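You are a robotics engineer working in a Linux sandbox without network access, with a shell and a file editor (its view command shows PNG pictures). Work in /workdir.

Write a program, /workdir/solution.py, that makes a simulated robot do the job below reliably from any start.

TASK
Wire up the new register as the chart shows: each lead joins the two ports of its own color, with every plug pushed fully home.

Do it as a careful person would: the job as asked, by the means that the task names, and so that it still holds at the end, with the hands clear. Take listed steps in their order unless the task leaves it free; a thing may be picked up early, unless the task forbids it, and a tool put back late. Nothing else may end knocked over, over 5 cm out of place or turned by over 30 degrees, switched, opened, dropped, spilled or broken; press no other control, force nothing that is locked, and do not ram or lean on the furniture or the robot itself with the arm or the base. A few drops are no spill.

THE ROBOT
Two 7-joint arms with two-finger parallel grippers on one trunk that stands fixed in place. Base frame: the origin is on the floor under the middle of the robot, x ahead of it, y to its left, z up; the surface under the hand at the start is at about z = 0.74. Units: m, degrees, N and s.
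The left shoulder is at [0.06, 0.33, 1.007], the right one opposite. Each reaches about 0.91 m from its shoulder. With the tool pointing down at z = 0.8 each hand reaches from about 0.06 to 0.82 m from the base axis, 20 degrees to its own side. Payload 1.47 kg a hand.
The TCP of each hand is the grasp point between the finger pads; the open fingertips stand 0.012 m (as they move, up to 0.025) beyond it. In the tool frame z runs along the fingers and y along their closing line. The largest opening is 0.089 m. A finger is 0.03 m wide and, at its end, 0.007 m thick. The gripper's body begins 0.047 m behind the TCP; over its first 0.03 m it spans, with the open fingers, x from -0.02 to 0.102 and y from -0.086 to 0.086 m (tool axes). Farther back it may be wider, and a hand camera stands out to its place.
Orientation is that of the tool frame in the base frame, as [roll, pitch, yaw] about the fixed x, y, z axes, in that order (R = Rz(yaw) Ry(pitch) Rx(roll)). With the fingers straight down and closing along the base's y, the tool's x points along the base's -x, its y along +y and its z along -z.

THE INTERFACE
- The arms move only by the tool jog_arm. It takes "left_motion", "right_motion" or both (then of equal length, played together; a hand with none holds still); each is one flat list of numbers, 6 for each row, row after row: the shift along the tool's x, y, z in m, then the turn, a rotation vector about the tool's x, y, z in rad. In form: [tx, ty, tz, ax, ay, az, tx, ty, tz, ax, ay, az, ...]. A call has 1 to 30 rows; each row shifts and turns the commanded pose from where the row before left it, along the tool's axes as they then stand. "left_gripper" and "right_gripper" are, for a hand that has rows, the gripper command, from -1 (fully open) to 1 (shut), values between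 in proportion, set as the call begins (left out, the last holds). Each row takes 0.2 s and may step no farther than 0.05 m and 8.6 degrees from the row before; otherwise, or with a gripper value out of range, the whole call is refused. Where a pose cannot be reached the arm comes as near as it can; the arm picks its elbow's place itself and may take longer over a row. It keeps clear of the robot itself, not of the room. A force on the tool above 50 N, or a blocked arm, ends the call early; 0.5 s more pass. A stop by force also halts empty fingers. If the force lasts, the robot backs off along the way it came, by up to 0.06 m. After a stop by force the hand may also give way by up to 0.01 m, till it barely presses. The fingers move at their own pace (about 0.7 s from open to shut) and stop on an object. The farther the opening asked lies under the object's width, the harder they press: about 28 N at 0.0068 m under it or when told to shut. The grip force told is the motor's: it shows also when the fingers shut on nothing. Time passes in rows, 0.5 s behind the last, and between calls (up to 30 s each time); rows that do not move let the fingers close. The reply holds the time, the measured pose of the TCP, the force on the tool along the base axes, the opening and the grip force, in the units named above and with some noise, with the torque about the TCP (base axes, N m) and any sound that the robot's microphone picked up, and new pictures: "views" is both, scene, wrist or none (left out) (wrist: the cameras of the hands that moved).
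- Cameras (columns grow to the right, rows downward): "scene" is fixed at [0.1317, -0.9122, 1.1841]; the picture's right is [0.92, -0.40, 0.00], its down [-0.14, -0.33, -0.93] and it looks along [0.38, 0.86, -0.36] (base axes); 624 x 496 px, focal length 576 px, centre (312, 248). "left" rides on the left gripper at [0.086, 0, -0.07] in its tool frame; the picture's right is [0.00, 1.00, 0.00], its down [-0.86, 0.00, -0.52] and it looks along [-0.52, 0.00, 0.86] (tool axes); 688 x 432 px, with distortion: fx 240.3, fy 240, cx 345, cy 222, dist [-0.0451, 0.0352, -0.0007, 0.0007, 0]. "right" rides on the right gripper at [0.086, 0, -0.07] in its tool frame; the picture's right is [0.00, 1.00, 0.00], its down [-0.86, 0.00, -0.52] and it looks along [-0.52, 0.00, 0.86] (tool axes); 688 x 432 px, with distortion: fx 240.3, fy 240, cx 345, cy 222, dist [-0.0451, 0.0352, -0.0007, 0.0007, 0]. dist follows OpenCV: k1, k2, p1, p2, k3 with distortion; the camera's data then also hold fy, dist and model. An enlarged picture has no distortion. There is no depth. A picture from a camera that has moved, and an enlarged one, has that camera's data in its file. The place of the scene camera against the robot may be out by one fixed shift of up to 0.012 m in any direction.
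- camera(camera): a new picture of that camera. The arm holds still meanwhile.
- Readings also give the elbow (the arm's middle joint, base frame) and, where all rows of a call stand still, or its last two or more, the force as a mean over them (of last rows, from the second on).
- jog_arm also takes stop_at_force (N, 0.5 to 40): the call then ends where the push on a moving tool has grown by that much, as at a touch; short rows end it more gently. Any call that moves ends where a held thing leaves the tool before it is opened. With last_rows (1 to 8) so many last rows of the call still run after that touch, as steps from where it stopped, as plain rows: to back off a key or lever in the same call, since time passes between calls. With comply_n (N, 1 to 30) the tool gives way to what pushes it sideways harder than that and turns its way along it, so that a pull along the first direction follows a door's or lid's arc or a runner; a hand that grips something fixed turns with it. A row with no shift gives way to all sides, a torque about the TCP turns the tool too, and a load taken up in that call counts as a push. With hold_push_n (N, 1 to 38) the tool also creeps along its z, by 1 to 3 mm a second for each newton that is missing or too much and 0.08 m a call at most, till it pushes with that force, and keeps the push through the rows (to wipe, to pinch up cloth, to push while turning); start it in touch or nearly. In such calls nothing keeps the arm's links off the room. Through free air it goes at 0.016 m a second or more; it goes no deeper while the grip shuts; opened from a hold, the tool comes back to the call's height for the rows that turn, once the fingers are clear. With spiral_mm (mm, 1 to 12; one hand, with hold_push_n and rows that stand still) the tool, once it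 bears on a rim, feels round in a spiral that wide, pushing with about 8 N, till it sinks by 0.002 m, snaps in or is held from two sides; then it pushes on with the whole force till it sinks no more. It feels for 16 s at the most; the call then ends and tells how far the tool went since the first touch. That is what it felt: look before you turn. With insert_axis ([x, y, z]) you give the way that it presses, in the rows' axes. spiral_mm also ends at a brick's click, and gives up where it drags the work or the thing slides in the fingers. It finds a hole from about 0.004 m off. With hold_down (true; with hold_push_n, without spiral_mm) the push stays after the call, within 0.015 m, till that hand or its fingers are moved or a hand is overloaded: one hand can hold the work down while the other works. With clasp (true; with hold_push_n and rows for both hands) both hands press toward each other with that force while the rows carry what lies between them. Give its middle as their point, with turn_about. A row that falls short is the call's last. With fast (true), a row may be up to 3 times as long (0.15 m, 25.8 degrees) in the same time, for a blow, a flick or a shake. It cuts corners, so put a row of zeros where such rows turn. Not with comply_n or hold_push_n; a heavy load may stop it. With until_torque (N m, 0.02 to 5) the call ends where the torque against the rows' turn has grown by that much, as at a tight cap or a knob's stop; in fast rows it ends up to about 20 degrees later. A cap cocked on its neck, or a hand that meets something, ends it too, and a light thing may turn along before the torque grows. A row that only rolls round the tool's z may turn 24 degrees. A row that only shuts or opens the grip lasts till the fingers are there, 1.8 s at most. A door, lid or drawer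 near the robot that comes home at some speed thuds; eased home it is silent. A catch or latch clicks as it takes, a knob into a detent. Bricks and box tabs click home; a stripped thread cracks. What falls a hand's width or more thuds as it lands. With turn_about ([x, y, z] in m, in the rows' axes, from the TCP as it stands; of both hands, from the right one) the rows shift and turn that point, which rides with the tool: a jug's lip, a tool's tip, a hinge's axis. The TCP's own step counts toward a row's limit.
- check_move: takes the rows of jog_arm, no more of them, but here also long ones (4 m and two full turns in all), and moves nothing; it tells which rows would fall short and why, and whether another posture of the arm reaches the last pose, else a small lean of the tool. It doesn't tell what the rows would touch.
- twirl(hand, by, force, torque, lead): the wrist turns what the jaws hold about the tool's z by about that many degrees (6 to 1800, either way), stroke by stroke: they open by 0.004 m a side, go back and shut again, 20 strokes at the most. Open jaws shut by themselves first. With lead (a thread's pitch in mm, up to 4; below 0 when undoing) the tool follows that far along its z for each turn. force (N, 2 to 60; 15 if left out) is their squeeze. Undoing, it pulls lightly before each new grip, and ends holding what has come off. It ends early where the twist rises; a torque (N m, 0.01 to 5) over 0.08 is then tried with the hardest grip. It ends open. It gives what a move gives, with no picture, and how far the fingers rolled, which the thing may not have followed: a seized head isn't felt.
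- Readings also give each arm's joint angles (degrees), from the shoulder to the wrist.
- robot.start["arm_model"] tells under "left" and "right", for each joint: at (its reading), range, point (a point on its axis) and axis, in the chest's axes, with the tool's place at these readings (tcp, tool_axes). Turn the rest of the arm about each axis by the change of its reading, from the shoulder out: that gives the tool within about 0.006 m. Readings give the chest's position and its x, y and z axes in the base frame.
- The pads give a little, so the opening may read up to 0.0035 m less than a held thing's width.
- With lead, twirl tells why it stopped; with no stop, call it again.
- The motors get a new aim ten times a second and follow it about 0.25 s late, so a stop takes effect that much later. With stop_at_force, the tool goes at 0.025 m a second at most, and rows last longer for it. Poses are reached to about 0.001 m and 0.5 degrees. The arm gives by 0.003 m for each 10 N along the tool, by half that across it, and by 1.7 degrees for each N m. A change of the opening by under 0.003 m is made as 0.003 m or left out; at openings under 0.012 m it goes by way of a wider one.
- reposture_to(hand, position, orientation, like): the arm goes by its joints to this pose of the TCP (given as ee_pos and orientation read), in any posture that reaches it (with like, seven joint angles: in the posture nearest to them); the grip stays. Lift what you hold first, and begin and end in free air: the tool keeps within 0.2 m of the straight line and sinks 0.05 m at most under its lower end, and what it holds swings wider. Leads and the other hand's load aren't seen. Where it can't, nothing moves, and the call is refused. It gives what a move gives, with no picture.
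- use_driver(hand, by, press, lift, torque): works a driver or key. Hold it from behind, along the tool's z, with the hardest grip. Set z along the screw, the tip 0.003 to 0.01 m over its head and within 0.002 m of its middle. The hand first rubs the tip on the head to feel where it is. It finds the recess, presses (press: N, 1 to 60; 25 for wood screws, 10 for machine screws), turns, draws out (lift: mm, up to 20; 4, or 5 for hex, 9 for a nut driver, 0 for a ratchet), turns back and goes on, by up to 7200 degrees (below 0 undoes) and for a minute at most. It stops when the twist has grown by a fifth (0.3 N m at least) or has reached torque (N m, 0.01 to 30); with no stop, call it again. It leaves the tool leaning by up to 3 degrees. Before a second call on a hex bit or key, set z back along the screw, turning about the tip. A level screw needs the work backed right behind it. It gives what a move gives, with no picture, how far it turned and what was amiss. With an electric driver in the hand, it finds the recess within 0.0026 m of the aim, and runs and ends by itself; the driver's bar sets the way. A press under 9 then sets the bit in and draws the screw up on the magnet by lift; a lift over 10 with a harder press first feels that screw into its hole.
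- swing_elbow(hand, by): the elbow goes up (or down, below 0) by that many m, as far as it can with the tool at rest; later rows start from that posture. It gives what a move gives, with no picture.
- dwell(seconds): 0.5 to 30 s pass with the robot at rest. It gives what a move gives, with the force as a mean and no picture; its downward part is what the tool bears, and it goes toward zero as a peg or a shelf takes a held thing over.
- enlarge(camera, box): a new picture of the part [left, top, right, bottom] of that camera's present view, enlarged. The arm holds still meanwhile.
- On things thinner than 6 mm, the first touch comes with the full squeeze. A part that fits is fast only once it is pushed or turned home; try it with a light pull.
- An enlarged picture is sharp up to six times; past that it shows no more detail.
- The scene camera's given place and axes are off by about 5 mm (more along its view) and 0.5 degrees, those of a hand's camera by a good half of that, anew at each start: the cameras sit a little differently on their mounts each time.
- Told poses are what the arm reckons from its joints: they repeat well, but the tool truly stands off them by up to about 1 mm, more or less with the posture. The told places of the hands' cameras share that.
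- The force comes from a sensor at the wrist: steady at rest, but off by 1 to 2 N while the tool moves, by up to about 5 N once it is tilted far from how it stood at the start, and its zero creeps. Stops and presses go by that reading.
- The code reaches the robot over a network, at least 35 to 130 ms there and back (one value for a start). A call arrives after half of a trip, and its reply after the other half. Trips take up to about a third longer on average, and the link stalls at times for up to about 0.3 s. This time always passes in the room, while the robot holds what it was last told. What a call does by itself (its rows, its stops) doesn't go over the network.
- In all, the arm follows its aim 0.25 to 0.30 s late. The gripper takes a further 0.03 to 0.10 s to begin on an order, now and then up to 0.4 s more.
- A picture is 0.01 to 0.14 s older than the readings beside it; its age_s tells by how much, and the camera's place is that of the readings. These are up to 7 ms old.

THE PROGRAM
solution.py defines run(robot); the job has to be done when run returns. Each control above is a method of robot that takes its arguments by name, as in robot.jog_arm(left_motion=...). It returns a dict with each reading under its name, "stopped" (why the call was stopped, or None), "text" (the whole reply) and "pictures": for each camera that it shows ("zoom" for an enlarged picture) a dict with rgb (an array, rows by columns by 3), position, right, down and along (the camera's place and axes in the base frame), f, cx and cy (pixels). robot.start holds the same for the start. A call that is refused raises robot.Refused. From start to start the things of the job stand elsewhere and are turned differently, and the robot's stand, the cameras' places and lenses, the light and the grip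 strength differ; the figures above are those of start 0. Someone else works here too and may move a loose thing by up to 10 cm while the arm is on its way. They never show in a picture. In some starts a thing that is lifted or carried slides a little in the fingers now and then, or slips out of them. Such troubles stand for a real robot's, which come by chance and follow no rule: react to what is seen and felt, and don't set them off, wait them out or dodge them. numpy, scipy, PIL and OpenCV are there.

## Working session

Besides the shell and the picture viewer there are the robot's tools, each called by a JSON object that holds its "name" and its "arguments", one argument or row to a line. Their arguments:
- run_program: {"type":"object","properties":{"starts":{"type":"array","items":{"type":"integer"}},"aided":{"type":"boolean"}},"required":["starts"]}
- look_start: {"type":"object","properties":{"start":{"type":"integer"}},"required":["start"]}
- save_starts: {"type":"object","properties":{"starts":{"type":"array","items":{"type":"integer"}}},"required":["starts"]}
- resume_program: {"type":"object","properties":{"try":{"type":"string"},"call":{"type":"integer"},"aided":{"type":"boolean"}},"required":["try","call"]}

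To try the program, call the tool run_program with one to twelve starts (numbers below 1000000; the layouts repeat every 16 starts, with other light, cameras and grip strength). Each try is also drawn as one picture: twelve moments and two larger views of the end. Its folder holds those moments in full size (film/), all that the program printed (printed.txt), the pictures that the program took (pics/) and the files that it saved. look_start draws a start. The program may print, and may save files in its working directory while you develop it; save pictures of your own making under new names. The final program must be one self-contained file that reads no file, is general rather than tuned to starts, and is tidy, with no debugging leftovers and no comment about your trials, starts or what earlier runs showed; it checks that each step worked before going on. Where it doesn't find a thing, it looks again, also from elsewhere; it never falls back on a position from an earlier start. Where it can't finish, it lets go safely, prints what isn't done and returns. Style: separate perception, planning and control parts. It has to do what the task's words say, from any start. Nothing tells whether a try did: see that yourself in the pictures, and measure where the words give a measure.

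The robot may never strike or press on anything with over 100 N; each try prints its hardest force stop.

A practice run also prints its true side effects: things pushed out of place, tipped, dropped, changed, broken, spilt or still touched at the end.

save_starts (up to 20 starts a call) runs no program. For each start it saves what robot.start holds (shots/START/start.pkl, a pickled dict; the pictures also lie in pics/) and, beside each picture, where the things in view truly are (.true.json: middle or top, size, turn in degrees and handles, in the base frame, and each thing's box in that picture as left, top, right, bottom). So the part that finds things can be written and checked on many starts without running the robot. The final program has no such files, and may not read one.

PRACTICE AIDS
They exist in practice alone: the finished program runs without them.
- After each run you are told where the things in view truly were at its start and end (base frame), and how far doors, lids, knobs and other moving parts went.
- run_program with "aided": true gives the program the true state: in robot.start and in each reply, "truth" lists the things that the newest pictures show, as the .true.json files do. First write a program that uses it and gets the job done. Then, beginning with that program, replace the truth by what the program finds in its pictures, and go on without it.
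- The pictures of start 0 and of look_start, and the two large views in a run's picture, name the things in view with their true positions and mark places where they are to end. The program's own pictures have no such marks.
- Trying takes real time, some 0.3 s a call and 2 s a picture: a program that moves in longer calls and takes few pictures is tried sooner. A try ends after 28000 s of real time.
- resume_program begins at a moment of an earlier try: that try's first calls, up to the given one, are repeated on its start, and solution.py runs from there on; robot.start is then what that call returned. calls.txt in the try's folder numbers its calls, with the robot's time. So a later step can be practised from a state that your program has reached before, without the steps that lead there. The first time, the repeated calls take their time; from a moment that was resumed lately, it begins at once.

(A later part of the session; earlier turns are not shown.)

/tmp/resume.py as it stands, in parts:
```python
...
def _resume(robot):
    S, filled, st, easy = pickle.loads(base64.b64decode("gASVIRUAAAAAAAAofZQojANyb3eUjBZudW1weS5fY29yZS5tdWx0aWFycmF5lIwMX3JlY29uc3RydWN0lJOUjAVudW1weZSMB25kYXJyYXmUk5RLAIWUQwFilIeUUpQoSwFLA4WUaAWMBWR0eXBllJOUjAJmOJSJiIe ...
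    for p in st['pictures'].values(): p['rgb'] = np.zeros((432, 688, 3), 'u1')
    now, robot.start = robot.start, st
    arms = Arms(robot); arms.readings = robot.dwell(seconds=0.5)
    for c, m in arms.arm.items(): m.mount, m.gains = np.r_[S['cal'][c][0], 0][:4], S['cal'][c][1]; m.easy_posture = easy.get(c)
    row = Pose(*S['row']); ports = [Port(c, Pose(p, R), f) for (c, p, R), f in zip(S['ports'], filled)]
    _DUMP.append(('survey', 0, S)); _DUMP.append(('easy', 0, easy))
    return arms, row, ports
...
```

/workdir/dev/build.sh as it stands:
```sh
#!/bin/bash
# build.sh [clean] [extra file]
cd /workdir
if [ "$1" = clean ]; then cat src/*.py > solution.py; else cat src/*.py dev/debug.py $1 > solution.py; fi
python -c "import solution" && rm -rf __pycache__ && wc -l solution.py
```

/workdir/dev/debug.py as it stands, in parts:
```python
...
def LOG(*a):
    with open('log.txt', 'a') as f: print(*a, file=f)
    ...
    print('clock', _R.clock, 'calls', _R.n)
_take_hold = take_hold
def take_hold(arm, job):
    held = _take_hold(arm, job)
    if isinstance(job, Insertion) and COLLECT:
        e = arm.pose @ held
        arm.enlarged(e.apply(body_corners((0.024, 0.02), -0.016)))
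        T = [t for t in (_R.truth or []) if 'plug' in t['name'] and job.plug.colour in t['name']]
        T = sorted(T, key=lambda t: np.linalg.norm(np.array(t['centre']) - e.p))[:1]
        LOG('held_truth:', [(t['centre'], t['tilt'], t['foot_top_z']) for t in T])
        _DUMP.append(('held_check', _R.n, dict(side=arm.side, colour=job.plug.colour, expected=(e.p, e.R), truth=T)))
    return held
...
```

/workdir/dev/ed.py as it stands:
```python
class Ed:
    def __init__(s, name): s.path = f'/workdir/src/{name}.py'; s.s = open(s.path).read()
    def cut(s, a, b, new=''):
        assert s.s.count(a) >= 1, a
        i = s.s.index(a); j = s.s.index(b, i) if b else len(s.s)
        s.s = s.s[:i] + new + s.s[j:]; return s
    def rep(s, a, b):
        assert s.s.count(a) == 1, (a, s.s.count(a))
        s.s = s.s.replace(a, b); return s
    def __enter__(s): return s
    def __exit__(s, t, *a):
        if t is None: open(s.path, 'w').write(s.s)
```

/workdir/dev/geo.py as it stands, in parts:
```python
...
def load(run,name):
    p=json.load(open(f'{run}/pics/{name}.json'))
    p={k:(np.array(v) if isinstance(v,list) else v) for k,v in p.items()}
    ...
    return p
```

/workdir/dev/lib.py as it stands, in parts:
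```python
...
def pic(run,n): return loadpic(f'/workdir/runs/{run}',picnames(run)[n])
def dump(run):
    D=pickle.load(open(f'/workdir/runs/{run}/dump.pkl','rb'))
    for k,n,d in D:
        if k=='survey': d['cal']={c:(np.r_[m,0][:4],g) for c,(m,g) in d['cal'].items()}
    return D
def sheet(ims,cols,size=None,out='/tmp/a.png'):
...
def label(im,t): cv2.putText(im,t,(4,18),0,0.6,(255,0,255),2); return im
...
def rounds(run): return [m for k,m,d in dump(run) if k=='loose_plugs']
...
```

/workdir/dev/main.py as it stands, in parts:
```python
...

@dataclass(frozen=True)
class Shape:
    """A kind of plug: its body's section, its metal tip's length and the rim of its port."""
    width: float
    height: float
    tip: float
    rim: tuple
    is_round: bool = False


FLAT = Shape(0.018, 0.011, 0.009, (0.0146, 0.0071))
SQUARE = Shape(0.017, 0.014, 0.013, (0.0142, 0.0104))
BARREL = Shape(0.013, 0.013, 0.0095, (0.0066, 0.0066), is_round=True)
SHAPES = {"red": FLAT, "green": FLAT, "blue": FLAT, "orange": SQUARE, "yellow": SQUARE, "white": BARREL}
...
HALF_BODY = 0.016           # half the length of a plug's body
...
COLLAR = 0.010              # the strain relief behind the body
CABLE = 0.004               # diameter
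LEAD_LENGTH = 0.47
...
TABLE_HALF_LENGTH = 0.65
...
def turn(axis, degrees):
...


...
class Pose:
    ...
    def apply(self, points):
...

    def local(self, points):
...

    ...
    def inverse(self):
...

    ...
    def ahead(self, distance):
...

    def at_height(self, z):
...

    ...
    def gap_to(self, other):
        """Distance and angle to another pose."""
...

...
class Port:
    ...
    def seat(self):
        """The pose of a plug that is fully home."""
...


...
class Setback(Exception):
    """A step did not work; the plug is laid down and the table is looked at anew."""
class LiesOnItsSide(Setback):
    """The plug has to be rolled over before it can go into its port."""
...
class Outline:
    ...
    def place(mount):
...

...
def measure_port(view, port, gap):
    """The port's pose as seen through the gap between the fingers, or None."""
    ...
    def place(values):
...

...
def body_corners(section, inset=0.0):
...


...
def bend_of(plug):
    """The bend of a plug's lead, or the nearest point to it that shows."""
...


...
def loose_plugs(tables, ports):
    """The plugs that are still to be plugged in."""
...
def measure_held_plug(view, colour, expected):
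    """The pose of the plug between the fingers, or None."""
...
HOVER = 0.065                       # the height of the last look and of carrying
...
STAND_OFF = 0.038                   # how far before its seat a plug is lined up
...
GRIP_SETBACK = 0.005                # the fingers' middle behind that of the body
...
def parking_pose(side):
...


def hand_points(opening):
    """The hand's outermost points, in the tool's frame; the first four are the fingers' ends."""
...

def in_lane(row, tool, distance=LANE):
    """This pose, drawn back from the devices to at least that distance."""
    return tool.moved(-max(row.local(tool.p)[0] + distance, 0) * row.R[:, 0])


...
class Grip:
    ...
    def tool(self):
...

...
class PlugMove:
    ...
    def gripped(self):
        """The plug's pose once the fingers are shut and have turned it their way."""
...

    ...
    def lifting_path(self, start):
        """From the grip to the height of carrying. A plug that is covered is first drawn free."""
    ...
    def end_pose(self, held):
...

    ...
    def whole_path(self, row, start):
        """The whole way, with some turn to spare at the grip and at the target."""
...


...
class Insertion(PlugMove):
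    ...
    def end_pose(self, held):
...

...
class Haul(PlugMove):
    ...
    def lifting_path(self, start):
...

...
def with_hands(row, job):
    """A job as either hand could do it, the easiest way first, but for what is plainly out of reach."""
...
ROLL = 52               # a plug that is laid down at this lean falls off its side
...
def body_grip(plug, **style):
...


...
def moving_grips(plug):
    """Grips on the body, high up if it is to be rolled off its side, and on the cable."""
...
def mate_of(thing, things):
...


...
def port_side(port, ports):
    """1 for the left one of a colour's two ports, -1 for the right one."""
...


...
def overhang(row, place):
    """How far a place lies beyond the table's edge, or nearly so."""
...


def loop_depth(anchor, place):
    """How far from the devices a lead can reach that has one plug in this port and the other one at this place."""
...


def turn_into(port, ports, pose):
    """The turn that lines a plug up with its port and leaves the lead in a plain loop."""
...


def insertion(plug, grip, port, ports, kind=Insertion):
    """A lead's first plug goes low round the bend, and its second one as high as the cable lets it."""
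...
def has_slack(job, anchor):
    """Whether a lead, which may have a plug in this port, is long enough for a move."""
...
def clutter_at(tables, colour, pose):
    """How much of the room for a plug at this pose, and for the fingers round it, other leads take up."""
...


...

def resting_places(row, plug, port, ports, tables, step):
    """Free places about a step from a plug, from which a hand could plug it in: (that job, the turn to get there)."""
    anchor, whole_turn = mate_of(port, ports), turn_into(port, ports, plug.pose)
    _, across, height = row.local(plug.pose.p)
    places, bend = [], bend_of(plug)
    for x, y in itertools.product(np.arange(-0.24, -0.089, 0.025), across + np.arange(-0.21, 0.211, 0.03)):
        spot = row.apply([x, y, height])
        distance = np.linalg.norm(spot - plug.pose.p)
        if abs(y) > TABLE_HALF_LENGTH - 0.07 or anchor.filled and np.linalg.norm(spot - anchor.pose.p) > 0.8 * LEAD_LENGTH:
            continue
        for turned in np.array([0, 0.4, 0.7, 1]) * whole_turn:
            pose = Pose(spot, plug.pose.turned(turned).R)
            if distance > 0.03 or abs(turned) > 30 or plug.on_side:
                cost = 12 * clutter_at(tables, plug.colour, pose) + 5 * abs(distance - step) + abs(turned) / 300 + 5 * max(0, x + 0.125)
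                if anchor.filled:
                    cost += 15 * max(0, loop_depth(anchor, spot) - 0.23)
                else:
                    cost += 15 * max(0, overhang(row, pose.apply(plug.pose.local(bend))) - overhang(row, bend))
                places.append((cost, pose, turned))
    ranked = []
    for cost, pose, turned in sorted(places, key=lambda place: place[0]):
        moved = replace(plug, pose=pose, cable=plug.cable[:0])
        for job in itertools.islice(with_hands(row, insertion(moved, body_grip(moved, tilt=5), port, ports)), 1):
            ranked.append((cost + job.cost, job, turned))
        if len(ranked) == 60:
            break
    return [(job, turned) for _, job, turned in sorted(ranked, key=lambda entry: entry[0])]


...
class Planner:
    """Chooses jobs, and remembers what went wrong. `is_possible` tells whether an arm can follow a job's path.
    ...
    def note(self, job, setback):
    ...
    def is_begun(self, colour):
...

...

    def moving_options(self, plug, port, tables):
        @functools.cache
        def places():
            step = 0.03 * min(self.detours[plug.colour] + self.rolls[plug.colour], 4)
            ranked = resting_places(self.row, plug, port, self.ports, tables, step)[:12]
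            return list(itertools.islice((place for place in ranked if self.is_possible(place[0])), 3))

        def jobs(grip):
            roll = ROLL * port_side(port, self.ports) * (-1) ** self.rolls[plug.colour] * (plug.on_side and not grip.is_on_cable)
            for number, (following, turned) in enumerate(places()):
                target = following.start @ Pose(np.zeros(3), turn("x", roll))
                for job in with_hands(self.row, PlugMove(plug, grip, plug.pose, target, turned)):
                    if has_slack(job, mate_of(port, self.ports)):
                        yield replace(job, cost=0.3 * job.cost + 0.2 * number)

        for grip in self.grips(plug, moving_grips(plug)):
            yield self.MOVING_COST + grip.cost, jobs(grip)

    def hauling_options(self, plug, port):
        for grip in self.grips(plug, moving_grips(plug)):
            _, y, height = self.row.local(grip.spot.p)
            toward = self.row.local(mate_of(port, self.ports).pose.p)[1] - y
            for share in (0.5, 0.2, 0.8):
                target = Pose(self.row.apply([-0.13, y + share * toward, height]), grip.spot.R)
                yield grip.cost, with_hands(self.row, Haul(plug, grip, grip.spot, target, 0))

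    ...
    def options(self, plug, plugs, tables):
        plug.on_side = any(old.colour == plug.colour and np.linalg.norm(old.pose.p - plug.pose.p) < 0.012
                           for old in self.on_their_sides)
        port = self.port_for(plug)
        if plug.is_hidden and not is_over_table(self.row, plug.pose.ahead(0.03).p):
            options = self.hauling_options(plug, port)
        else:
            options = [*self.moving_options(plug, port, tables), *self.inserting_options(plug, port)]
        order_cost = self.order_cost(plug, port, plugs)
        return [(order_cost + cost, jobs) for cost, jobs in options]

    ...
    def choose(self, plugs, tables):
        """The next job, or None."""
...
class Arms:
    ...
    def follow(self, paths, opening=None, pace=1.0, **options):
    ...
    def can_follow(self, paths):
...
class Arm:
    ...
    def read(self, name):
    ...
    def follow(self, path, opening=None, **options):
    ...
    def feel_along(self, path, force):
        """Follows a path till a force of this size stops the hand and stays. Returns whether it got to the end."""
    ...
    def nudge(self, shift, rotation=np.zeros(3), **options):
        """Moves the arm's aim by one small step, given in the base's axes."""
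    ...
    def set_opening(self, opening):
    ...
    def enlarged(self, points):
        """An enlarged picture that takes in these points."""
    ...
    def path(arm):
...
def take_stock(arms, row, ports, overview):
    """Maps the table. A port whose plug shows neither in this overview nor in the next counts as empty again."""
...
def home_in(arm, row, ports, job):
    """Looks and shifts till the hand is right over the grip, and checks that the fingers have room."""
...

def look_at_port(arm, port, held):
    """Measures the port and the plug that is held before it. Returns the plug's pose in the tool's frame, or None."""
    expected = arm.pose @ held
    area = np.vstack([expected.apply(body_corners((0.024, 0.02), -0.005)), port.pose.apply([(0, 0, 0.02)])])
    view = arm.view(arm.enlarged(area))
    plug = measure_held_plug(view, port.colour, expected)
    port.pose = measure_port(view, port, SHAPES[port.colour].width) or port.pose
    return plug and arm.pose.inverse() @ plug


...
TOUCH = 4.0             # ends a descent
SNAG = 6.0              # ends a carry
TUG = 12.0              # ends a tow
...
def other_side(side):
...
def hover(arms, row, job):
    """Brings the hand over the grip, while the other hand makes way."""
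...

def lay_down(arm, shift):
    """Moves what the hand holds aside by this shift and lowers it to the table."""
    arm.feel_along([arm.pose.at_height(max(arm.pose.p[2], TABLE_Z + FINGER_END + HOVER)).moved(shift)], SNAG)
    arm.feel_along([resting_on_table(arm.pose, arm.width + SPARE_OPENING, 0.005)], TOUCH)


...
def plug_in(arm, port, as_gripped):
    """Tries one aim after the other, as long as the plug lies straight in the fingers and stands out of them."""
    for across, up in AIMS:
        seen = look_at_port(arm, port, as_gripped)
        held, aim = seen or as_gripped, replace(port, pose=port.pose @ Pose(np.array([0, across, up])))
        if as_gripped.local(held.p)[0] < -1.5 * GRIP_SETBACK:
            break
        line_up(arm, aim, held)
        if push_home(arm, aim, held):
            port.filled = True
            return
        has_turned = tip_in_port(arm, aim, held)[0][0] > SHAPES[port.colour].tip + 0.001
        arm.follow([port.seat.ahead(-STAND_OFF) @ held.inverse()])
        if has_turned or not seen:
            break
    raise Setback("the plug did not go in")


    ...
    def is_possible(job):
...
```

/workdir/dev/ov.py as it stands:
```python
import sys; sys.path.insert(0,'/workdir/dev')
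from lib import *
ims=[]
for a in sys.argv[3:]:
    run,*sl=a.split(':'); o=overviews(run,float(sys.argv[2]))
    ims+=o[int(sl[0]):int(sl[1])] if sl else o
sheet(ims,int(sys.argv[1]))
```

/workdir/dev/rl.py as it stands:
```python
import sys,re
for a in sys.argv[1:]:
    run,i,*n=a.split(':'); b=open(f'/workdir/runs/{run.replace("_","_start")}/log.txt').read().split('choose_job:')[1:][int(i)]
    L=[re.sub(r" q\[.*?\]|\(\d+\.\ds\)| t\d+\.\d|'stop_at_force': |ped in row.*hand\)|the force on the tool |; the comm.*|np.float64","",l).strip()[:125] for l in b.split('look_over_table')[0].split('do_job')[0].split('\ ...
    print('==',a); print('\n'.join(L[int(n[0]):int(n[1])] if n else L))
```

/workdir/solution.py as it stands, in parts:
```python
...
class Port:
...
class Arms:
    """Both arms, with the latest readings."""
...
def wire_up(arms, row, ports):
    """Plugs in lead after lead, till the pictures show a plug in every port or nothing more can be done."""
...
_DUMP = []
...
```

```bash
cd /workdir; python - <<'E'
import sys; sys.path.insert(0,'dev')
from ed import Ed
with Ed('40_plan') as e:
    e.rep('''def in_lane(row''','''def protrusion(held):
    """How far the body of a plug, given in the tool's frame, stands out before the fingers' ends."""
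    return HALF_BODY - held.local(hand_points(0)[:4])[:, 0].max()


def in_lane(row''')
    e.rep('''@dataclass
class Haul(PlugMove):''','''@dataclass
class Straightening(PlugMove):
    """The way of a plug that a kink in its lead keeps from lying flat: out till the lead is taut, and then down."""

    def carrying_path(self, row, lifted, end):
        return [*super().carrying_path(row, lifted, end)[:-1], self.farthest_pose(end)]

    def farthest_pose(self, end):
        return end.moved(0.09 * self.target.R[:, 0] + HOVER * Z)


@dataclass
class Haul(PlugMove):''')
    e.cut('def resting_places','# -----','''def nearby_places(row, plug, port, ports, step):
    """Places about a step from a plug that keep its lead on the table: (cost, pose, the turn to get there)."""
    anchor, bend, whole_turn = mate_of(port, ports), bend_of(plug), turn_into(port, ports, plug.pose)
    _, across, height = row.local(plug.pose.p)
    for x, y in itertools.product(np.arange(-0.24, -0.089, 0.025), across + np.arange(-0.21, 0.211, 0.03)):
        spot = row.apply([x, y, height])
        distance = np.linalg.norm(spot - plug.pose.p)
        if anchor.filled and np.linalg.norm(spot - anchor.pose.p) > 0.8 * LEAD_LENGTH:
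            continue
        for turned in np.array([0, 0.4, 0.7, 1]) * whole_turn:
            pose = Pose(spot, plug.pose.turned(turned).R)
            if anchor.filled:
                excess = loop_depth(anchor, spot) - 0.23
            else:
                excess = overhang(row, pose.apply(plug.pose.local(bend))) - overhang(row, bend)
            if distance > 0.03 or abs(turned) > 30 or plug.on_side:
                cost = 5 * abs(distance - step) + abs(turned) / 300 + 5 * max(0, x + 0.125) + 15 * max(0, excess)
                yield cost, pose, turned


def outstretched_places(plug, port, ports):
    """The same for places at which the lead lies straight, so far to the side that it can't pull its other plug out."""
    collar = mate_of(port, ports).seat.ahead(-HALF_BODY - COLLAR).at_height(plug.pose.p[2])
    for degrees in range(98, 121, 3):
        pose = collar.turned(degrees * port_side(port, ports)).ahead(LEAD_LENGTH - 0.01)
        yield 0, pose, turn_into(port, ports, plug.pose) - turn_into(port, ports, pose)


def resting_places(row, plug, port, ports, tables, places):
    """The freest of these places from which a hand could plug the plug in: (that job, the turn to get there)."""
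    places = [(cost + 12 * clutter_at(tables, plug.colour, pose), pose, turned) for cost, pose, turned in places
              if abs(row.local(pose.p)[1]) < TABLE_HALF_LENGTH - 0.07]
    ranked = []
    for cost, pose, turned in sorted(places, key=lambda place: place[0]):
        moved = replace(plug, pose=pose, cable=plug.cable[:0])
        for job in itertools.islice(with_hands(row, insertion(moved, body_grip(moved, tilt=5), port, ports)), 1):
            ranked.append((cost + job.cost, job, turned))
        if len(ranked) == 60:
            break
    return [(job, turned) for _, job, turned in sorted(ranked, key=lambda entry: entry[0])]


''')
    e.cut('    def moving_options','    def hauling_options','''    def moving_options(self, plug, port, tables, kind, grips, candidates):
        """Moves of this kind, with one of the grips, to the best of the candidate places."""
        @functools.cache
        def places():
            ranked = resting_places(self.row, plug, port, self.ports, tables, candidates)[:12]
            return list(itertools.islice((place for place in ranked if self.is_possible(place[0])), 3))

        def jobs(grip):
            sense = port_side(port, self.ports) * (-1) ** self.rolls[plug.colour]
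            roll = Pose(np.zeros(3), turn("x", ROLL * sense * (plug.on_side and not grip.is_on_cable)))
            for number, (following, turned) in enumerate(places()):
                for job in with_hands(self.row, kind(plug, grip, plug.pose, following.start @ roll, turned)):
                    if has_slack(job, mate_of(port, self.ports)):
                        yield replace(job, cost=0.3 * job.cost + 0.2 * number)

        return [(self.MOVING_COST + grip.cost, jobs(grip)) for grip in grips]

    def shifting_options(self, plug, port, tables):
        """Moves to a place nearby, the farther the more has been tried, or out to the lead's full length."""
        grips, tries = self.grips(plug, moving_grips(plug)), self.detours[plug.colour] + self.rolls[plug.colour]
        nearby = nearby_places(self.row, plug, port, self.ports, 0.03 * min(tries, 4))
        yield from self.moving_options(plug, port, tables, PlugMove, grips, nearby)
        if self.is_begun(plug.colour) and plug.on_side:
            grips = [replace(grip, cost=grip.cost - 1) for grip in grips if not grip.is_on_cable]
            yield from self.moving_options(plug, port, tables, Straightening, grips, outstretched_places(plug, port, self.ports))

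''')
    e.rep('*self.moving_options(plug, port, tables), *self.ins','*self.shifting_options(plug, port, tables), *self.ins')
with Ed('50_control') as e:
    e.cut('def look_at_port','# -----','''def look_at_held_plug(arm, colour, held, *places):
    """A view of the plug in the fingers and of these places, and the plug's pose in the tool's frame or None."""
    expected = arm.pose @ held
    view = arm.view(arm.enlarged(np.vstack([expected.ahead(-0.003).apply(body_corners((0.02, 0.014), -0.009)), *places])))
    plug = measure_held_plug(view, colour, expected)
    return view, plug and arm.pose.inverse() @ plug


def look_at_port(arm, port, held):
    """Measures the port, if need be from beside where it was expected. Returns the held plug as seen, or None."""
    for across in (0, 0.01, -0.01):
        guess = replace(port, pose=port.pose.moved(across * port.pose.R[:, 1]))
        if across:
            arm.feel_along([guess.seat.ahead(-STAND_OFF) @ held.inverse()], TOUCH)
        view, seen = look_at_held_plug(arm, port.colour, held, guess.pose.p + 0.02 * Z)
        pose = measure_port(view, guess, SHAPES[port.colour].width)
        if pose:
            port.pose = pose
            break
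    return seen


''')
    e.cut('def take_hold','def lay_down','''def reach_down(arm, grip):
    """Brings the open fingers down to either side of what they are to grip."""
    over_cables = replace(grip, rise=max(grip.rise, CABLE + 0.0005)).tool
    landing = over_cables.moved(grip.slide)
    arm.follow([landing.at_height(arm.pose.p[2]), landing.moved(0.035 * Z)], grip.opening)
    if grip.entry and not (arm.feel_along([landing], TOUCH) and arm.feel_along([over_cables], SNAG)):
        raise Setback("the fingers were held back")
    if not arm.feel_along([grip.tool], TOUCH) and not grip.is_on_cable:
        arm.nudge(0.0005 * Z)
    rise = arm.pose.p[2] - replace(grip, rise=0).tool.p[2]
    if rise > 0.002 + (0 if grip.is_on_cable else max(grip.rise, CABLE)):
        raise Setback("a finger came down on something")


def shut_on(arm, job):
    """Shuts the fingers and checks by their width what they hold."""
    arm.set_opening(0)
    shape, is_exact = SHAPES[job.plug.colour], isinstance(job, Insertion)
    if is_exact and not shape.is_round and abs(arm.width - shape.height) < 0.001:
        raise LiesOnItsSide("the plug lies on its side")
    if job.grip.is_on_cable:
        is_held = 0.001 < arm.width < CABLE + 0.002
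    else:
        is_held = abs(arm.width - shape.width) < 0.0006 if is_exact else arm.width > shape.height - 0.002
    if not is_held:
        raise Setback("the fingers did not get a clean hold")


def take_hold(arm, job):
    """Grips, and grips again if a plug stands out too little to go home. Returns its pose in the tool's frame."""
    reach_down(arm, job.grip)
    shut_on(arm, job)
    if not isinstance(job, Insertion):
        return job.held
    held = Pose((arm.pose.inverse() @ job.gripped).p * (1, 0, 1), job.held.R)
    for _ in range(2):
        _, seen = look_at_held_plug(arm, job.plug.colour, held)
        if not seen or protrusion(seen) > 0.002:
            break
        arm.set_opening(arm.width + 0.005)
        arm.feel_along([arm.pose.moved((protrusion(seen) - protrusion(held)) * job.gripped.R[:, 0])], SNAG)
        shut_on(arm, job)
    return held


def carry(arm, row, job, held):
    width, start, end = arm.width, arm.pose, job.end_pose(held)
    if arm.feel_along(job.lifting_path(start), SNAG):
        arm.feel_along(job.carrying_path(row, arm.pose, end), TUG if isinstance(job, Tow) else SNAG)
    if isinstance(job, Straightening) and arm.pose.gap_to(end)[0] < 0.13:
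        arm.follow([end.moved(0.03 * Z)])
        arm.feel_along([end], TOUCH)
    if arm.width < width - 0.002:
        raise Setback("it slipped out of the fingers")
    if arm.pose.gap_to(end)[0] > 0.01:
        raise Setback("it was held back on the way")


''')
    e.rep("if as_gripped.local(held.p)[0] < -1.5 * GRIP_SETBACK:","if protrusion(held) < -0.002:")
s=open('dev/debug.py').read()
s=s[:s.index('_take_hold = take_hold')]+'''_look_held = look_at_held_plug
def _true(colour, p):
    T = [t for t in (_R.truth or []) if 'plug' in t['name'] and colour in t['name']]
    return sorted(T, key=lambda t: np.linalg.norm(np.array(t['centre']) - p))[:1]
def look_at_held_plug(arm, colour, held, *places):
    out = _look_held(arm, colour, held, *places)
    LOG('held_truth:', [(t['centre'], t['tilt'], t['foot_top_z']) for t in _true(colour, (arm.pose @ held).p)])
    return out
'''
open('dev/debug.py','w').write(s)
E
grep -nE 'choose_job|loose_plugs' runs/034_start124/log.txt | tail -22 | cut -c1-150 | grep -B1 -E 'SIDE.*PlugMove' | head; python - <<'E'
import sys; sys.path.insert(0,'/workdir/dev')
from lib import *
print(rounds('034_start124')); print(rounds('034_start125'))
E
sed -n '620,627p' runs/034_start124/calls.txt | cut -c1-100
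```

```text
728:loose_plugs: green[323.0, -15.0]h35SIDE filled o11 g11 y11 w11 o11 y11 w11 b11 r11 b11 r11 (0.2s)
733:choose_job: left green[323.0, -15.0]h35SIDE body[319.0, -18.0] t0 e0 c1.20 -> PlugMove [460.0, 45.0]h35 turns -145 -0 cost 0.04 (0.2s)
--
841:loose_plugs: green[419.0, -112.0]h-21SIDE filled o11 g11 y11 w11 o11 y11 w11 b11 r11 b11 r11 (0.2s)
846:choose_job: right green[419.0, -112.0]h-21SIDE body[415.0, -110.0] t0 e0 c1.20 -> PlugMove [460.0, -22.0]h-21 turns 159 0 cost 0.05 (0.3s)
--
881:loose_plugs: green[457.0, -14.0]h-8SIDE filled o11 g11 y11 w11 o11 y11 w11 b11 r11 b11 r11 (0.2s)
886:choose_job: right green[457.0, -14.0]h-8SIDE body[452.0, -13.0] t0 e0 c1.22 -> PlugMove [435.0, -134.0]h-8 turns 172 0 cost 0.05 (0.2s)
--
923:loose_plugs: green[404.0, -125.0]h-33SIDE filled o11 g11 y11 w11 o11 y11 w11 b11 r11 b11 r11 (0.3s)
[9, 43, 81, 113, 149, 179, 199, 235, 270, 285, 324, 342, 373, 406, 439, 457, 470, 490, 503, 516, 536, 549, 568, 625, 636, 653, 664, 683, 694, 710, 722, 739]
[9, 41, 74, 112, 146, 179, 196, 202, 220, 234, 302, 337, 354, 389, 459, 525, 534, 548, 564, 582, 596, 609, 627, 762, 768, 776, 793, 900, 907, 916, 923, 960]
620 1201.1 s jog_arm
621 1203.2 s jog_arm
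622 1212.6 s jog_arm
623 1218.7 s jog_arm
624 1218.8 s camera
625 1218.9 s camera
626 1220.0 s check_move
627 1225.0 s jog_arm
```

```bash
cd /workdir; cat > dev/res.py <<'E'
"""res.py run:call:rounds ... [extra.py] : builds solution.py so that it goes on from those calls of earlier tries."""
import sys, pickle, base64, subprocess, numpy as np
st = pickle.load(open('/workdir/shots/0/start.pkl', 'rb'))
st = {k: v for k, v in st.items() if k not in ('text', 'truth')}
st['pictures'] = {c: {k: v for k, v in p.items() if k != 'rgb'} for c, p in st['pictures'].items()}
B, extra = {}, ''
for a in sys.argv[1:]:
    if a.endswith('.py'): extra += open(a).read(); continue
    run, call, rounds = a.split(':'); run = run.replace('_', '_start')
    D = pickle.load(open(f'/workdir/runs/{run}/dump.pkl', 'rb'))
    S = [d for k, n, d in D if k == 'survey'][0]
    filled = [d for k, n, d in D if k == 'loose_plugs' and n <= int(call) + 3][-1]['filled']
    B[run.split('start')[1]] = S, filled, ([d for k, n, d in D if k == 'easy'] or [{}])[0], int(rounds)
blob = base64.b64encode(pickle.dumps((B, st))).decode()
open('/tmp/resume.py', 'w').write(f'''
import base64, os, re
def _resume(robot):
    global MOST_ROUNDS
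    B, st = pickle.loads(base64.b64decode("{blob}"))
    S, filled, easy, MOST_ROUNDS = B[re.search(r'start(\\d+)', os.getcwd()).group(1)]
    for p in st['pictures'].values(): p['rgb'] = np.zeros((432, 688, 3), 'u1')
    now, robot.start = robot.start, st
    arms = Arms(robot); arms.readings = robot.dwell(seconds=0.5)
    for c, m in arms.arm.items(): m.mount, m.gains = np.r_[S['cal'][c][0], 0][:4], S['cal'][c][1]; m.easy_posture = easy.get(c)
    row = Pose(*S['row']); ports = [Port(c, Pose(p, R), f) for (c, p, R), f in zip(S['ports'], filled)]
    _DUMP.append(('survey', 0, S)); _DUMP.append(('easy', 0, easy))
    return arms, row, ports
def _run(robot):
    arms, row, ports = _resume(robot)
    wire_up(arms, row, ports)
    print('open ports', [p.colour for p in ports if not p.filled])
''' + extra)
subprocess.run(['/workdir/dev/build.sh', '/tmp/resume.py'])
E
python dev/res.py 034_124:623:8 034_125:232:12
```

```text
2090 solution.py
```

{"name": "resume_program", "arguments": {
  "try": "034_start124",
  "call": 623,
  "aided": true
}}

```text
start 124: the program ran to its end; ended at 1453 s after 133 calls; force stops 0; side effects: none; picture: runs/036_start124/film.png
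truly, at the start (base frame, m): white lead middle [0.35, 0.121, 0.743]; white plug middle [0.34, -0.048, 0.746], turned -177.0 degrees; white plug middle [0.376, 0.008, 0.746], turned -177.0 degrees; blue lead middle [0.412, -0.325, 0.744]; blue plug middle [0.454, -0.159, 0.745], turned -24.0 degrees; blue plug middle [0.47, -0.231, 0.745], turned -8.0 degrees; red lead middle [0.291, 0.16, 0.743]; red plug middle [0.275, -0.008, 0.745], turned -179.0 degrees; red plug middle [0.314, 0.046, 0.745], turned -179.0 degrees; green lead middle [0.386, -0.34, 0.744]; green plug middle [0.367, -0.172, 0.745], turned -2.0 degrees; green plug middle [0.404, -0.227, 0.746], turned -2.0 degrees; orange lead middle [0.494, 0.134, 0.743]; orange plug middle [0.446, -0.027, 0.747], turned 163.0 degrees; orange plug middle [0.499, 0.014, 0.747], turned 163.0 degrees; yellow lead middle [0.254, -0.307, 0.742]
truly, at the end (base frame, m): white lead middle [0.42, 0.173, 0.757]; white plug middle [0.534, 0.01, 0.776], turned -90.0 degrees; white plug middle [0.534, 0.325, 0.776], turned -89.0 degrees; blue lead middle [0.44, 0.049, 0.756]; blue plug middle [0.533, 0.234, 0.776], turned -87.0 degrees; blue plug middle [0.533, -0.033, 0.775], turned -92.0 degrees; red lead middle [0.404, 0.04, 0.753]; red plug middle [0.533, -0.078, 0.776], turned -90.0 degrees; red plug middle [0.533, 0.118, 0.775], turned -90.0 degrees; green lead middle [0.402, -0.118, 0.754]; green plug middle [0.285, 0.093, 0.749], turned -151.0 degrees; green plug middle [0.533, -0.304, 0.776], turned -94.0 degrees; orange lead middle [0.415, -0.3, 0.756]; orange plug middle [0.535, -0.166, 0.776], turned -89.0 degrees; yellow lead middle [0.42, -0.366, 0.755]; yellow plug middle [0.535, -0.21, 0.776], turned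 -90.0 degrees
green lead: the plug lies on its side; looking again.
green lead: the plug lies on its side; looking again.
open ports ['green']
clock 1453.3 calls 133
```

{"name": "resume_program", "arguments": {
  "try": "034_start125",
  "call": 232,
  "aided": true
}}

```text
start 125: the program ran to its end; ended at 939 s after 277 calls; force stops 0; side effects: none; picture: runs/037_start125/film.png
truly, at the start (base frame, m): white lead middle [0.395, 0.21, 0.743]; white plug middle [0.351, 0.047, 0.746], turned 171.0 degrees; white plug middle [0.398, 0.094, 0.746], turned 171.0 degrees; blue lead middle [0.41, -0.247, 0.744]; blue plug middle [0.477, -0.094, 0.746], turned -31.0 degrees; blue plug middle [0.489, -0.159, 0.746], turned -30.0 degrees; red lead middle [0.327, 0.306, 0.743]; red plug middle [0.31, 0.138, 0.745], turned 180.0 degrees; red plug middle [0.349, 0.192, 0.745], turned 180.0 degrees; green lead middle [0.426, -0.174, 0.743]; green plug middle [0.351, -0.024, 0.745], turned 21.0 degrees; green plug middle [0.407, -0.059, 0.745], turned 22.0 degrees; orange lead middle [0.437, 0.188, 0.743]; orange plug middle [0.429, 0.02, 0.747], turned -156.0 degrees; orange plug middle [0.443, 0.085, 0.747], turned -156.0 degrees; yellow lead middle [0.262, -0.241, 0.743]
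truly, at the end (base frame, m): white lead middle [0.448, 0.262, 0.757]; white plug middle [0.534, 0.425, 0.776], turned -89.0 degrees; white plug middle [0.534, 0.11, 0.776], turned -90.0 degrees; blue lead middle [0.374, 0.179, 0.75]; blue plug middle [0.533, 0.333, 0.776], turned -86.0 degrees; blue plug middle [0.371, -0.036, 0.754], turned -169.0 degrees; red lead middle [0.401, 0.245, 0.749]; red plug middle [0.363, 0.089, 0.749], turned 135.0 degrees; red plug middle [0.533, 0.218, 0.776], turned -90.0 degrees; green lead middle [0.435, -0.066, 0.768]; green plug middle [0.533, -0.022, 0.776], turned 90.0 degrees; green plug middle [0.533, -0.204, 0.776], turned -94.0 degrees; orange lead middle [0.426, -0.2, 0.754]; orange plug middle [0.535, -0.066, 0.776], turned -89.0 degrees; orange plug middle [0.535, -0.315, 0.776], turned -91.0 degrees; yellow lead middle [0.42, -0.272, 0.758]
blue lead: the fingers did not get a clean hold; looking again.
blue lead: it is no longer where it lay; looking again.
red lead: the fingers did not get a clean hold; looking again.
green lead: the fingers did not get a clean hold; looking again.
red lead: the fingers did not get a clean hold; looking again.
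open ports ['red', 'blue']
clock 939.1 calls 277
```

```bash
cd /workdir; ls runs | tail -4; python dev/rs.py 036 037; python dev/ov.py 3 0.5 036_start124 037_start125
```

```text
035_start29
035_start4
036_start124
037_start125
124 G!side GStr G!side GStr GStr [5]GStr GStr GStr
125 OT Omc O W Y [5]B<30>!hold B<40>!gone Rmc R<-20>!hold G<80>!hold [10]G<40> R<-20>!hold
```

View /tmp/a.png

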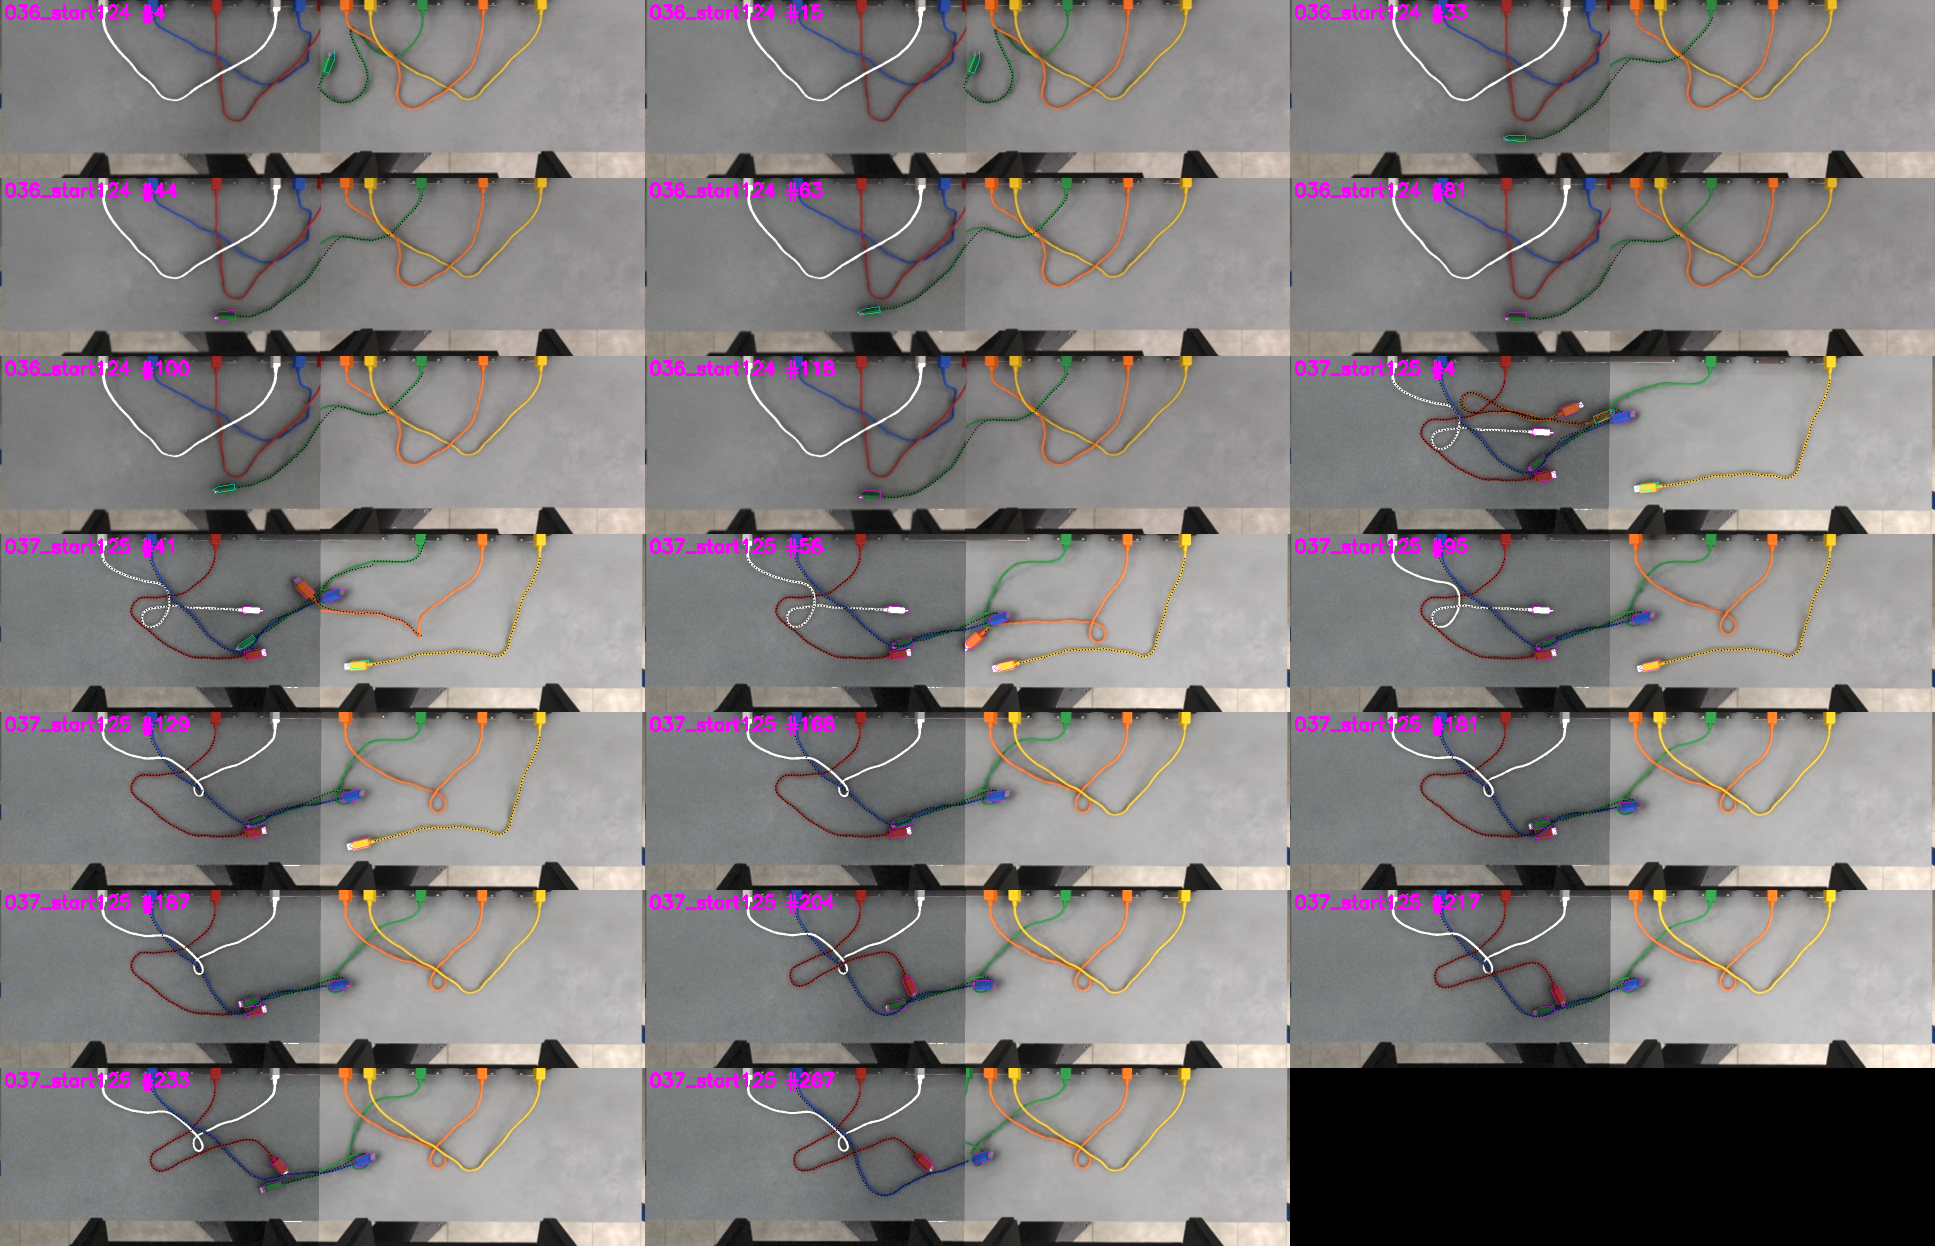

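```bash
cd /workdir; python dev/rl.py 036_124:1:4:20 | cut -c1-135; cat > /tmp/s1.py <<'E'

def snap(arm, tag):
    arm.enlarged(arm.pose.apply(body_corners((0.05, 0.02), -0.02) + (0, 0, 0.02)))
    LOG('SNAP', tag, [(t['centre'], t['tilt'], t.get('yaw', t.get('turn')), t['foot_top_z']) for t in _true('green', arm.pose.p)], arm.read('wrist_torque'))
def _run(robot):
    arms, row, ports = _resume(robot)
    def is_possible(job):
        idle = other_side(job.side)
        return arms.can_follow({job.side: job.whole_path(row, arms.arm[job.side].pose), idle: [parking_pose(idle)]})
    planner = Planner(row, ports, is_possible)
    for k in range(2):
        tables = take_stock(arms, row, ports, 0); plugs = loose_plugs(tables, ports)
        planner.on_their_sides += plugs
        job = planner.choose(plugs, tables); arm = arms.arm[job.side]
        hover(arms, row, job); job = home_in(arm, row, ports, job); held = take_hold(arm, job); snap(arm, 'gripped')
        carry(arm, row, job, held); snap(arm, 'rolled')
        for w in (0.015, 0.018, 0.021, 0.03):
            arm.set_opening(w); snap(arm, f'open {w}')
        arm.feel_along([arm.pose.moved(-0.035 * arm.pose.R[:, 2])], 12); snap(arm, 'off')
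        planner.note(job, None)
E
python dev/res.py 034_124:623:8 /tmp/s1.py
```

```text
== 036_124:1:4:20
#23 jog1 L [416.7, -112.3, 772.5] [-179.8, 0.2, 163.9] F[-0.3, -0.4, 0.3] w27.6 {4.0}
#24 jog2 L [415.9, -113.0, 772.8] [-179.8, 0.2, 163.9] F[-0.5, -0.3, 0.7] w10.8 {'left_gripper': 1.0}
take_hold: entry 0 w 0.0108 z 0.7728 [-5.0, 0.0, 24.0] [180.0, 0.0, 180.0]
#25 jog2 L [416.9, -112.8, 838.4] [-179.8, 0.2, 163.9] F[-0.2, -0.4, -0.2] w10.8 {6.0}
#26 jog30 L [280.1, 146.8, 841.0] [128.0, 0.1, -60.9] F[1.6, -4.9, -0.7] w11.2 {6.0}  stop: changed by as much as was asked
#27 jog2 L [301.9, 101.9, 805.6] [128.0, 0.1, -61.3] F[-0.7, -0.2, 0.0] w10.8
#28 jog1 L [303.2, 101.5, 777.3] [127.9, 0.1, -60.8] F[-1.0, -0.2, 0.3] w10.8 {4.0}
#29 jog2 L [303.3, 101.7, 777.7] [128.0, 0.0, -60.7] F[-0.8, -0.7, 0.2] w20.8 {'left_gripper': 0.533}
#30 jog1 L [327.8, 115.7, 798.5] [128.0, 0.0, -60.7] F[-0.6, -0.7, 0.1] w20.8 {12.0}

2110 solution.py
```

{"name": "resume_program", "arguments": {
  "try": "034_start124",
  "call": 623,
  "aided": true
}}

```text
start 124: the program ran to its end; ended at 1299 s after 57 calls; force stops 0; side effects: none; picture: runs/038_start124/film.png
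truly, at the start (base frame, m): white lead middle [0.35, 0.121, 0.743]; white plug middle [0.34, -0.048, 0.746], turned -177.0 degrees; white plug middle [0.376, 0.008, 0.746], turned -177.0 degrees; blue lead middle [0.412, -0.325, 0.744]; blue plug middle [0.454, -0.159, 0.745], turned -24.0 degrees; blue plug middle [0.47, -0.231, 0.745], turned -8.0 degrees; red lead middle [0.291, 0.16, 0.743]; red plug middle [0.275, -0.008, 0.745], turned -179.0 degrees; red plug middle [0.314, 0.046, 0.745], turned -179.0 degrees; green lead middle [0.386, -0.34, 0.744]; green plug middle [0.367, -0.172, 0.745], turned -2.0 degrees; green plug middle [0.404, -0.227, 0.746], turned -2.0 degrees; orange lead middle [0.494, 0.134, 0.743]; orange plug middle [0.446, -0.027, 0.747], turned 163.0 degrees; orange plug middle [0.499, 0.014, 0.747], turned 163.0 degrees; yellow lead middle [0.254, -0.307, 0.742]
truly, at the end (base frame, m): white lead middle [0.42, 0.173, 0.757]; white plug middle [0.534, 0.01, 0.776], turned -90.0 degrees; white plug middle [0.534, 0.325, 0.776], turned -89.0 degrees; blue lead middle [0.44, 0.049, 0.756]; blue plug middle [0.533, 0.234, 0.776], turned -87.0 degrees; blue plug middle [0.533, -0.033, 0.775], turned -92.0 degrees; red lead middle [0.404, 0.04, 0.753]; red plug middle [0.533, -0.078, 0.776], turned -90.0 degrees; red plug middle [0.533, 0.118, 0.775], turned -90.0 degrees; green lead middle [0.4, -0.121, 0.754]; green plug middle [0.287, 0.093, 0.749], turned -151.0 degrees; green plug middle [0.533, -0.304, 0.776], turned -94.0 degrees; orange lead middle [0.415, -0.3, 0.756]; orange plug middle [0.535, -0.166, 0.776], turned -89.0 degrees; yellow lead middle [0.42, -0.366, 0.755]; yellow plug middle [0.535, -0.21, 0.776], turned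 -90.0 degrees
clock 1298.8 calls 57
```

```bash
cd /workdir; grep SNAP runs/038_start124/log.txt; cat > /tmp/t.py <<'E'
import sys; sys.path.insert(0,'/workdir/dev')
from lib import *
run=sys.argv[1]; L=open(f'runs/{run}/log.txt').read()
ims=[label(cv2.resize(pic(run,int(n))['rgb'],(344,216),interpolation=cv2.INTER_AREA),t) for n,t in re.findall(r'#(\d+) enlarge.*\nSNAP (.*?) \[',L)]
sheet(ims,int(sys.argv[2]))
E
cp /tmp/t.py dev/snaps.py; python dev/snaps.py 038_start124 5
```

```text
SNAP gripped [([0.419, -0.114, 0.751], 82, 164.0, [0.739, 0.764])] [ 0.07 -0.09  0.  ]
SNAP rolled [([0.287, 0.096, 0.764], 85, -141.0, [0.752, 0.776])] [ 0.08 -0.13 -0.02]
SNAP open 0.015 [([0.282, 0.097, 0.761], 87, -158.0, [0.749, 0.772])] [ 0.06 -0.09 -0.03]
SNAP open 0.018 [([0.274, 0.092, 0.749], 89, -87.0, [0.74, 0.759])] [ 0.06 -0.1  -0.01]
SNAP open 0.021 [([0.274, 0.092, 0.749], 89, -87.0, [0.74, 0.759])] [ 0.06 -0.1  -0.01]
SNAP open 0.03 [([0.274, 0.092, 0.749], 89, -87.0, [0.74, 0.759])] [ 0.08 -0.11 -0.04]
SNAP off [([0.274, 0.092, 0.749], 89, -87.0, [0.74, 0.759])] [ 0.06 -0.1  -0.02]
SNAP gripped [([0.274, 0.092, 0.749], 89, -64.0, [0.74, 0.759])] [ 0.09 -0.09  0.  ]
SNAP rolled [([0.286, 0.094, 0.763], 89, 27.0, [0.752, 0.773])] [0.04 0.06 0.01]
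SNAP open 0.015 [([0.292, 0.094, 0.751], 88, -166.0, [0.74, 0.763])] [0.05 0.06 0.03]
SNAP open 0.018 [([0.291, 0.094, 0.751], 89, -168.0, [0.74, 0.762])] [0.03 0.06 0.01]
SNAP open 0.021 [([0.291, 0.093, 0.75], 90, -170.0, [0.74, 0.761])] [0.05 0.04 0.02]
SNAP open 0.03 [([0.288, 0.093, 0.75], 89, -167.0, [0.74, 0.76])] [0.02 0.06 0.01]
SNAP off [([0.287, 0.093, 0.749], 90, -151.0, [0.74, 0.758])] [0.03 0.05 0.01]
```

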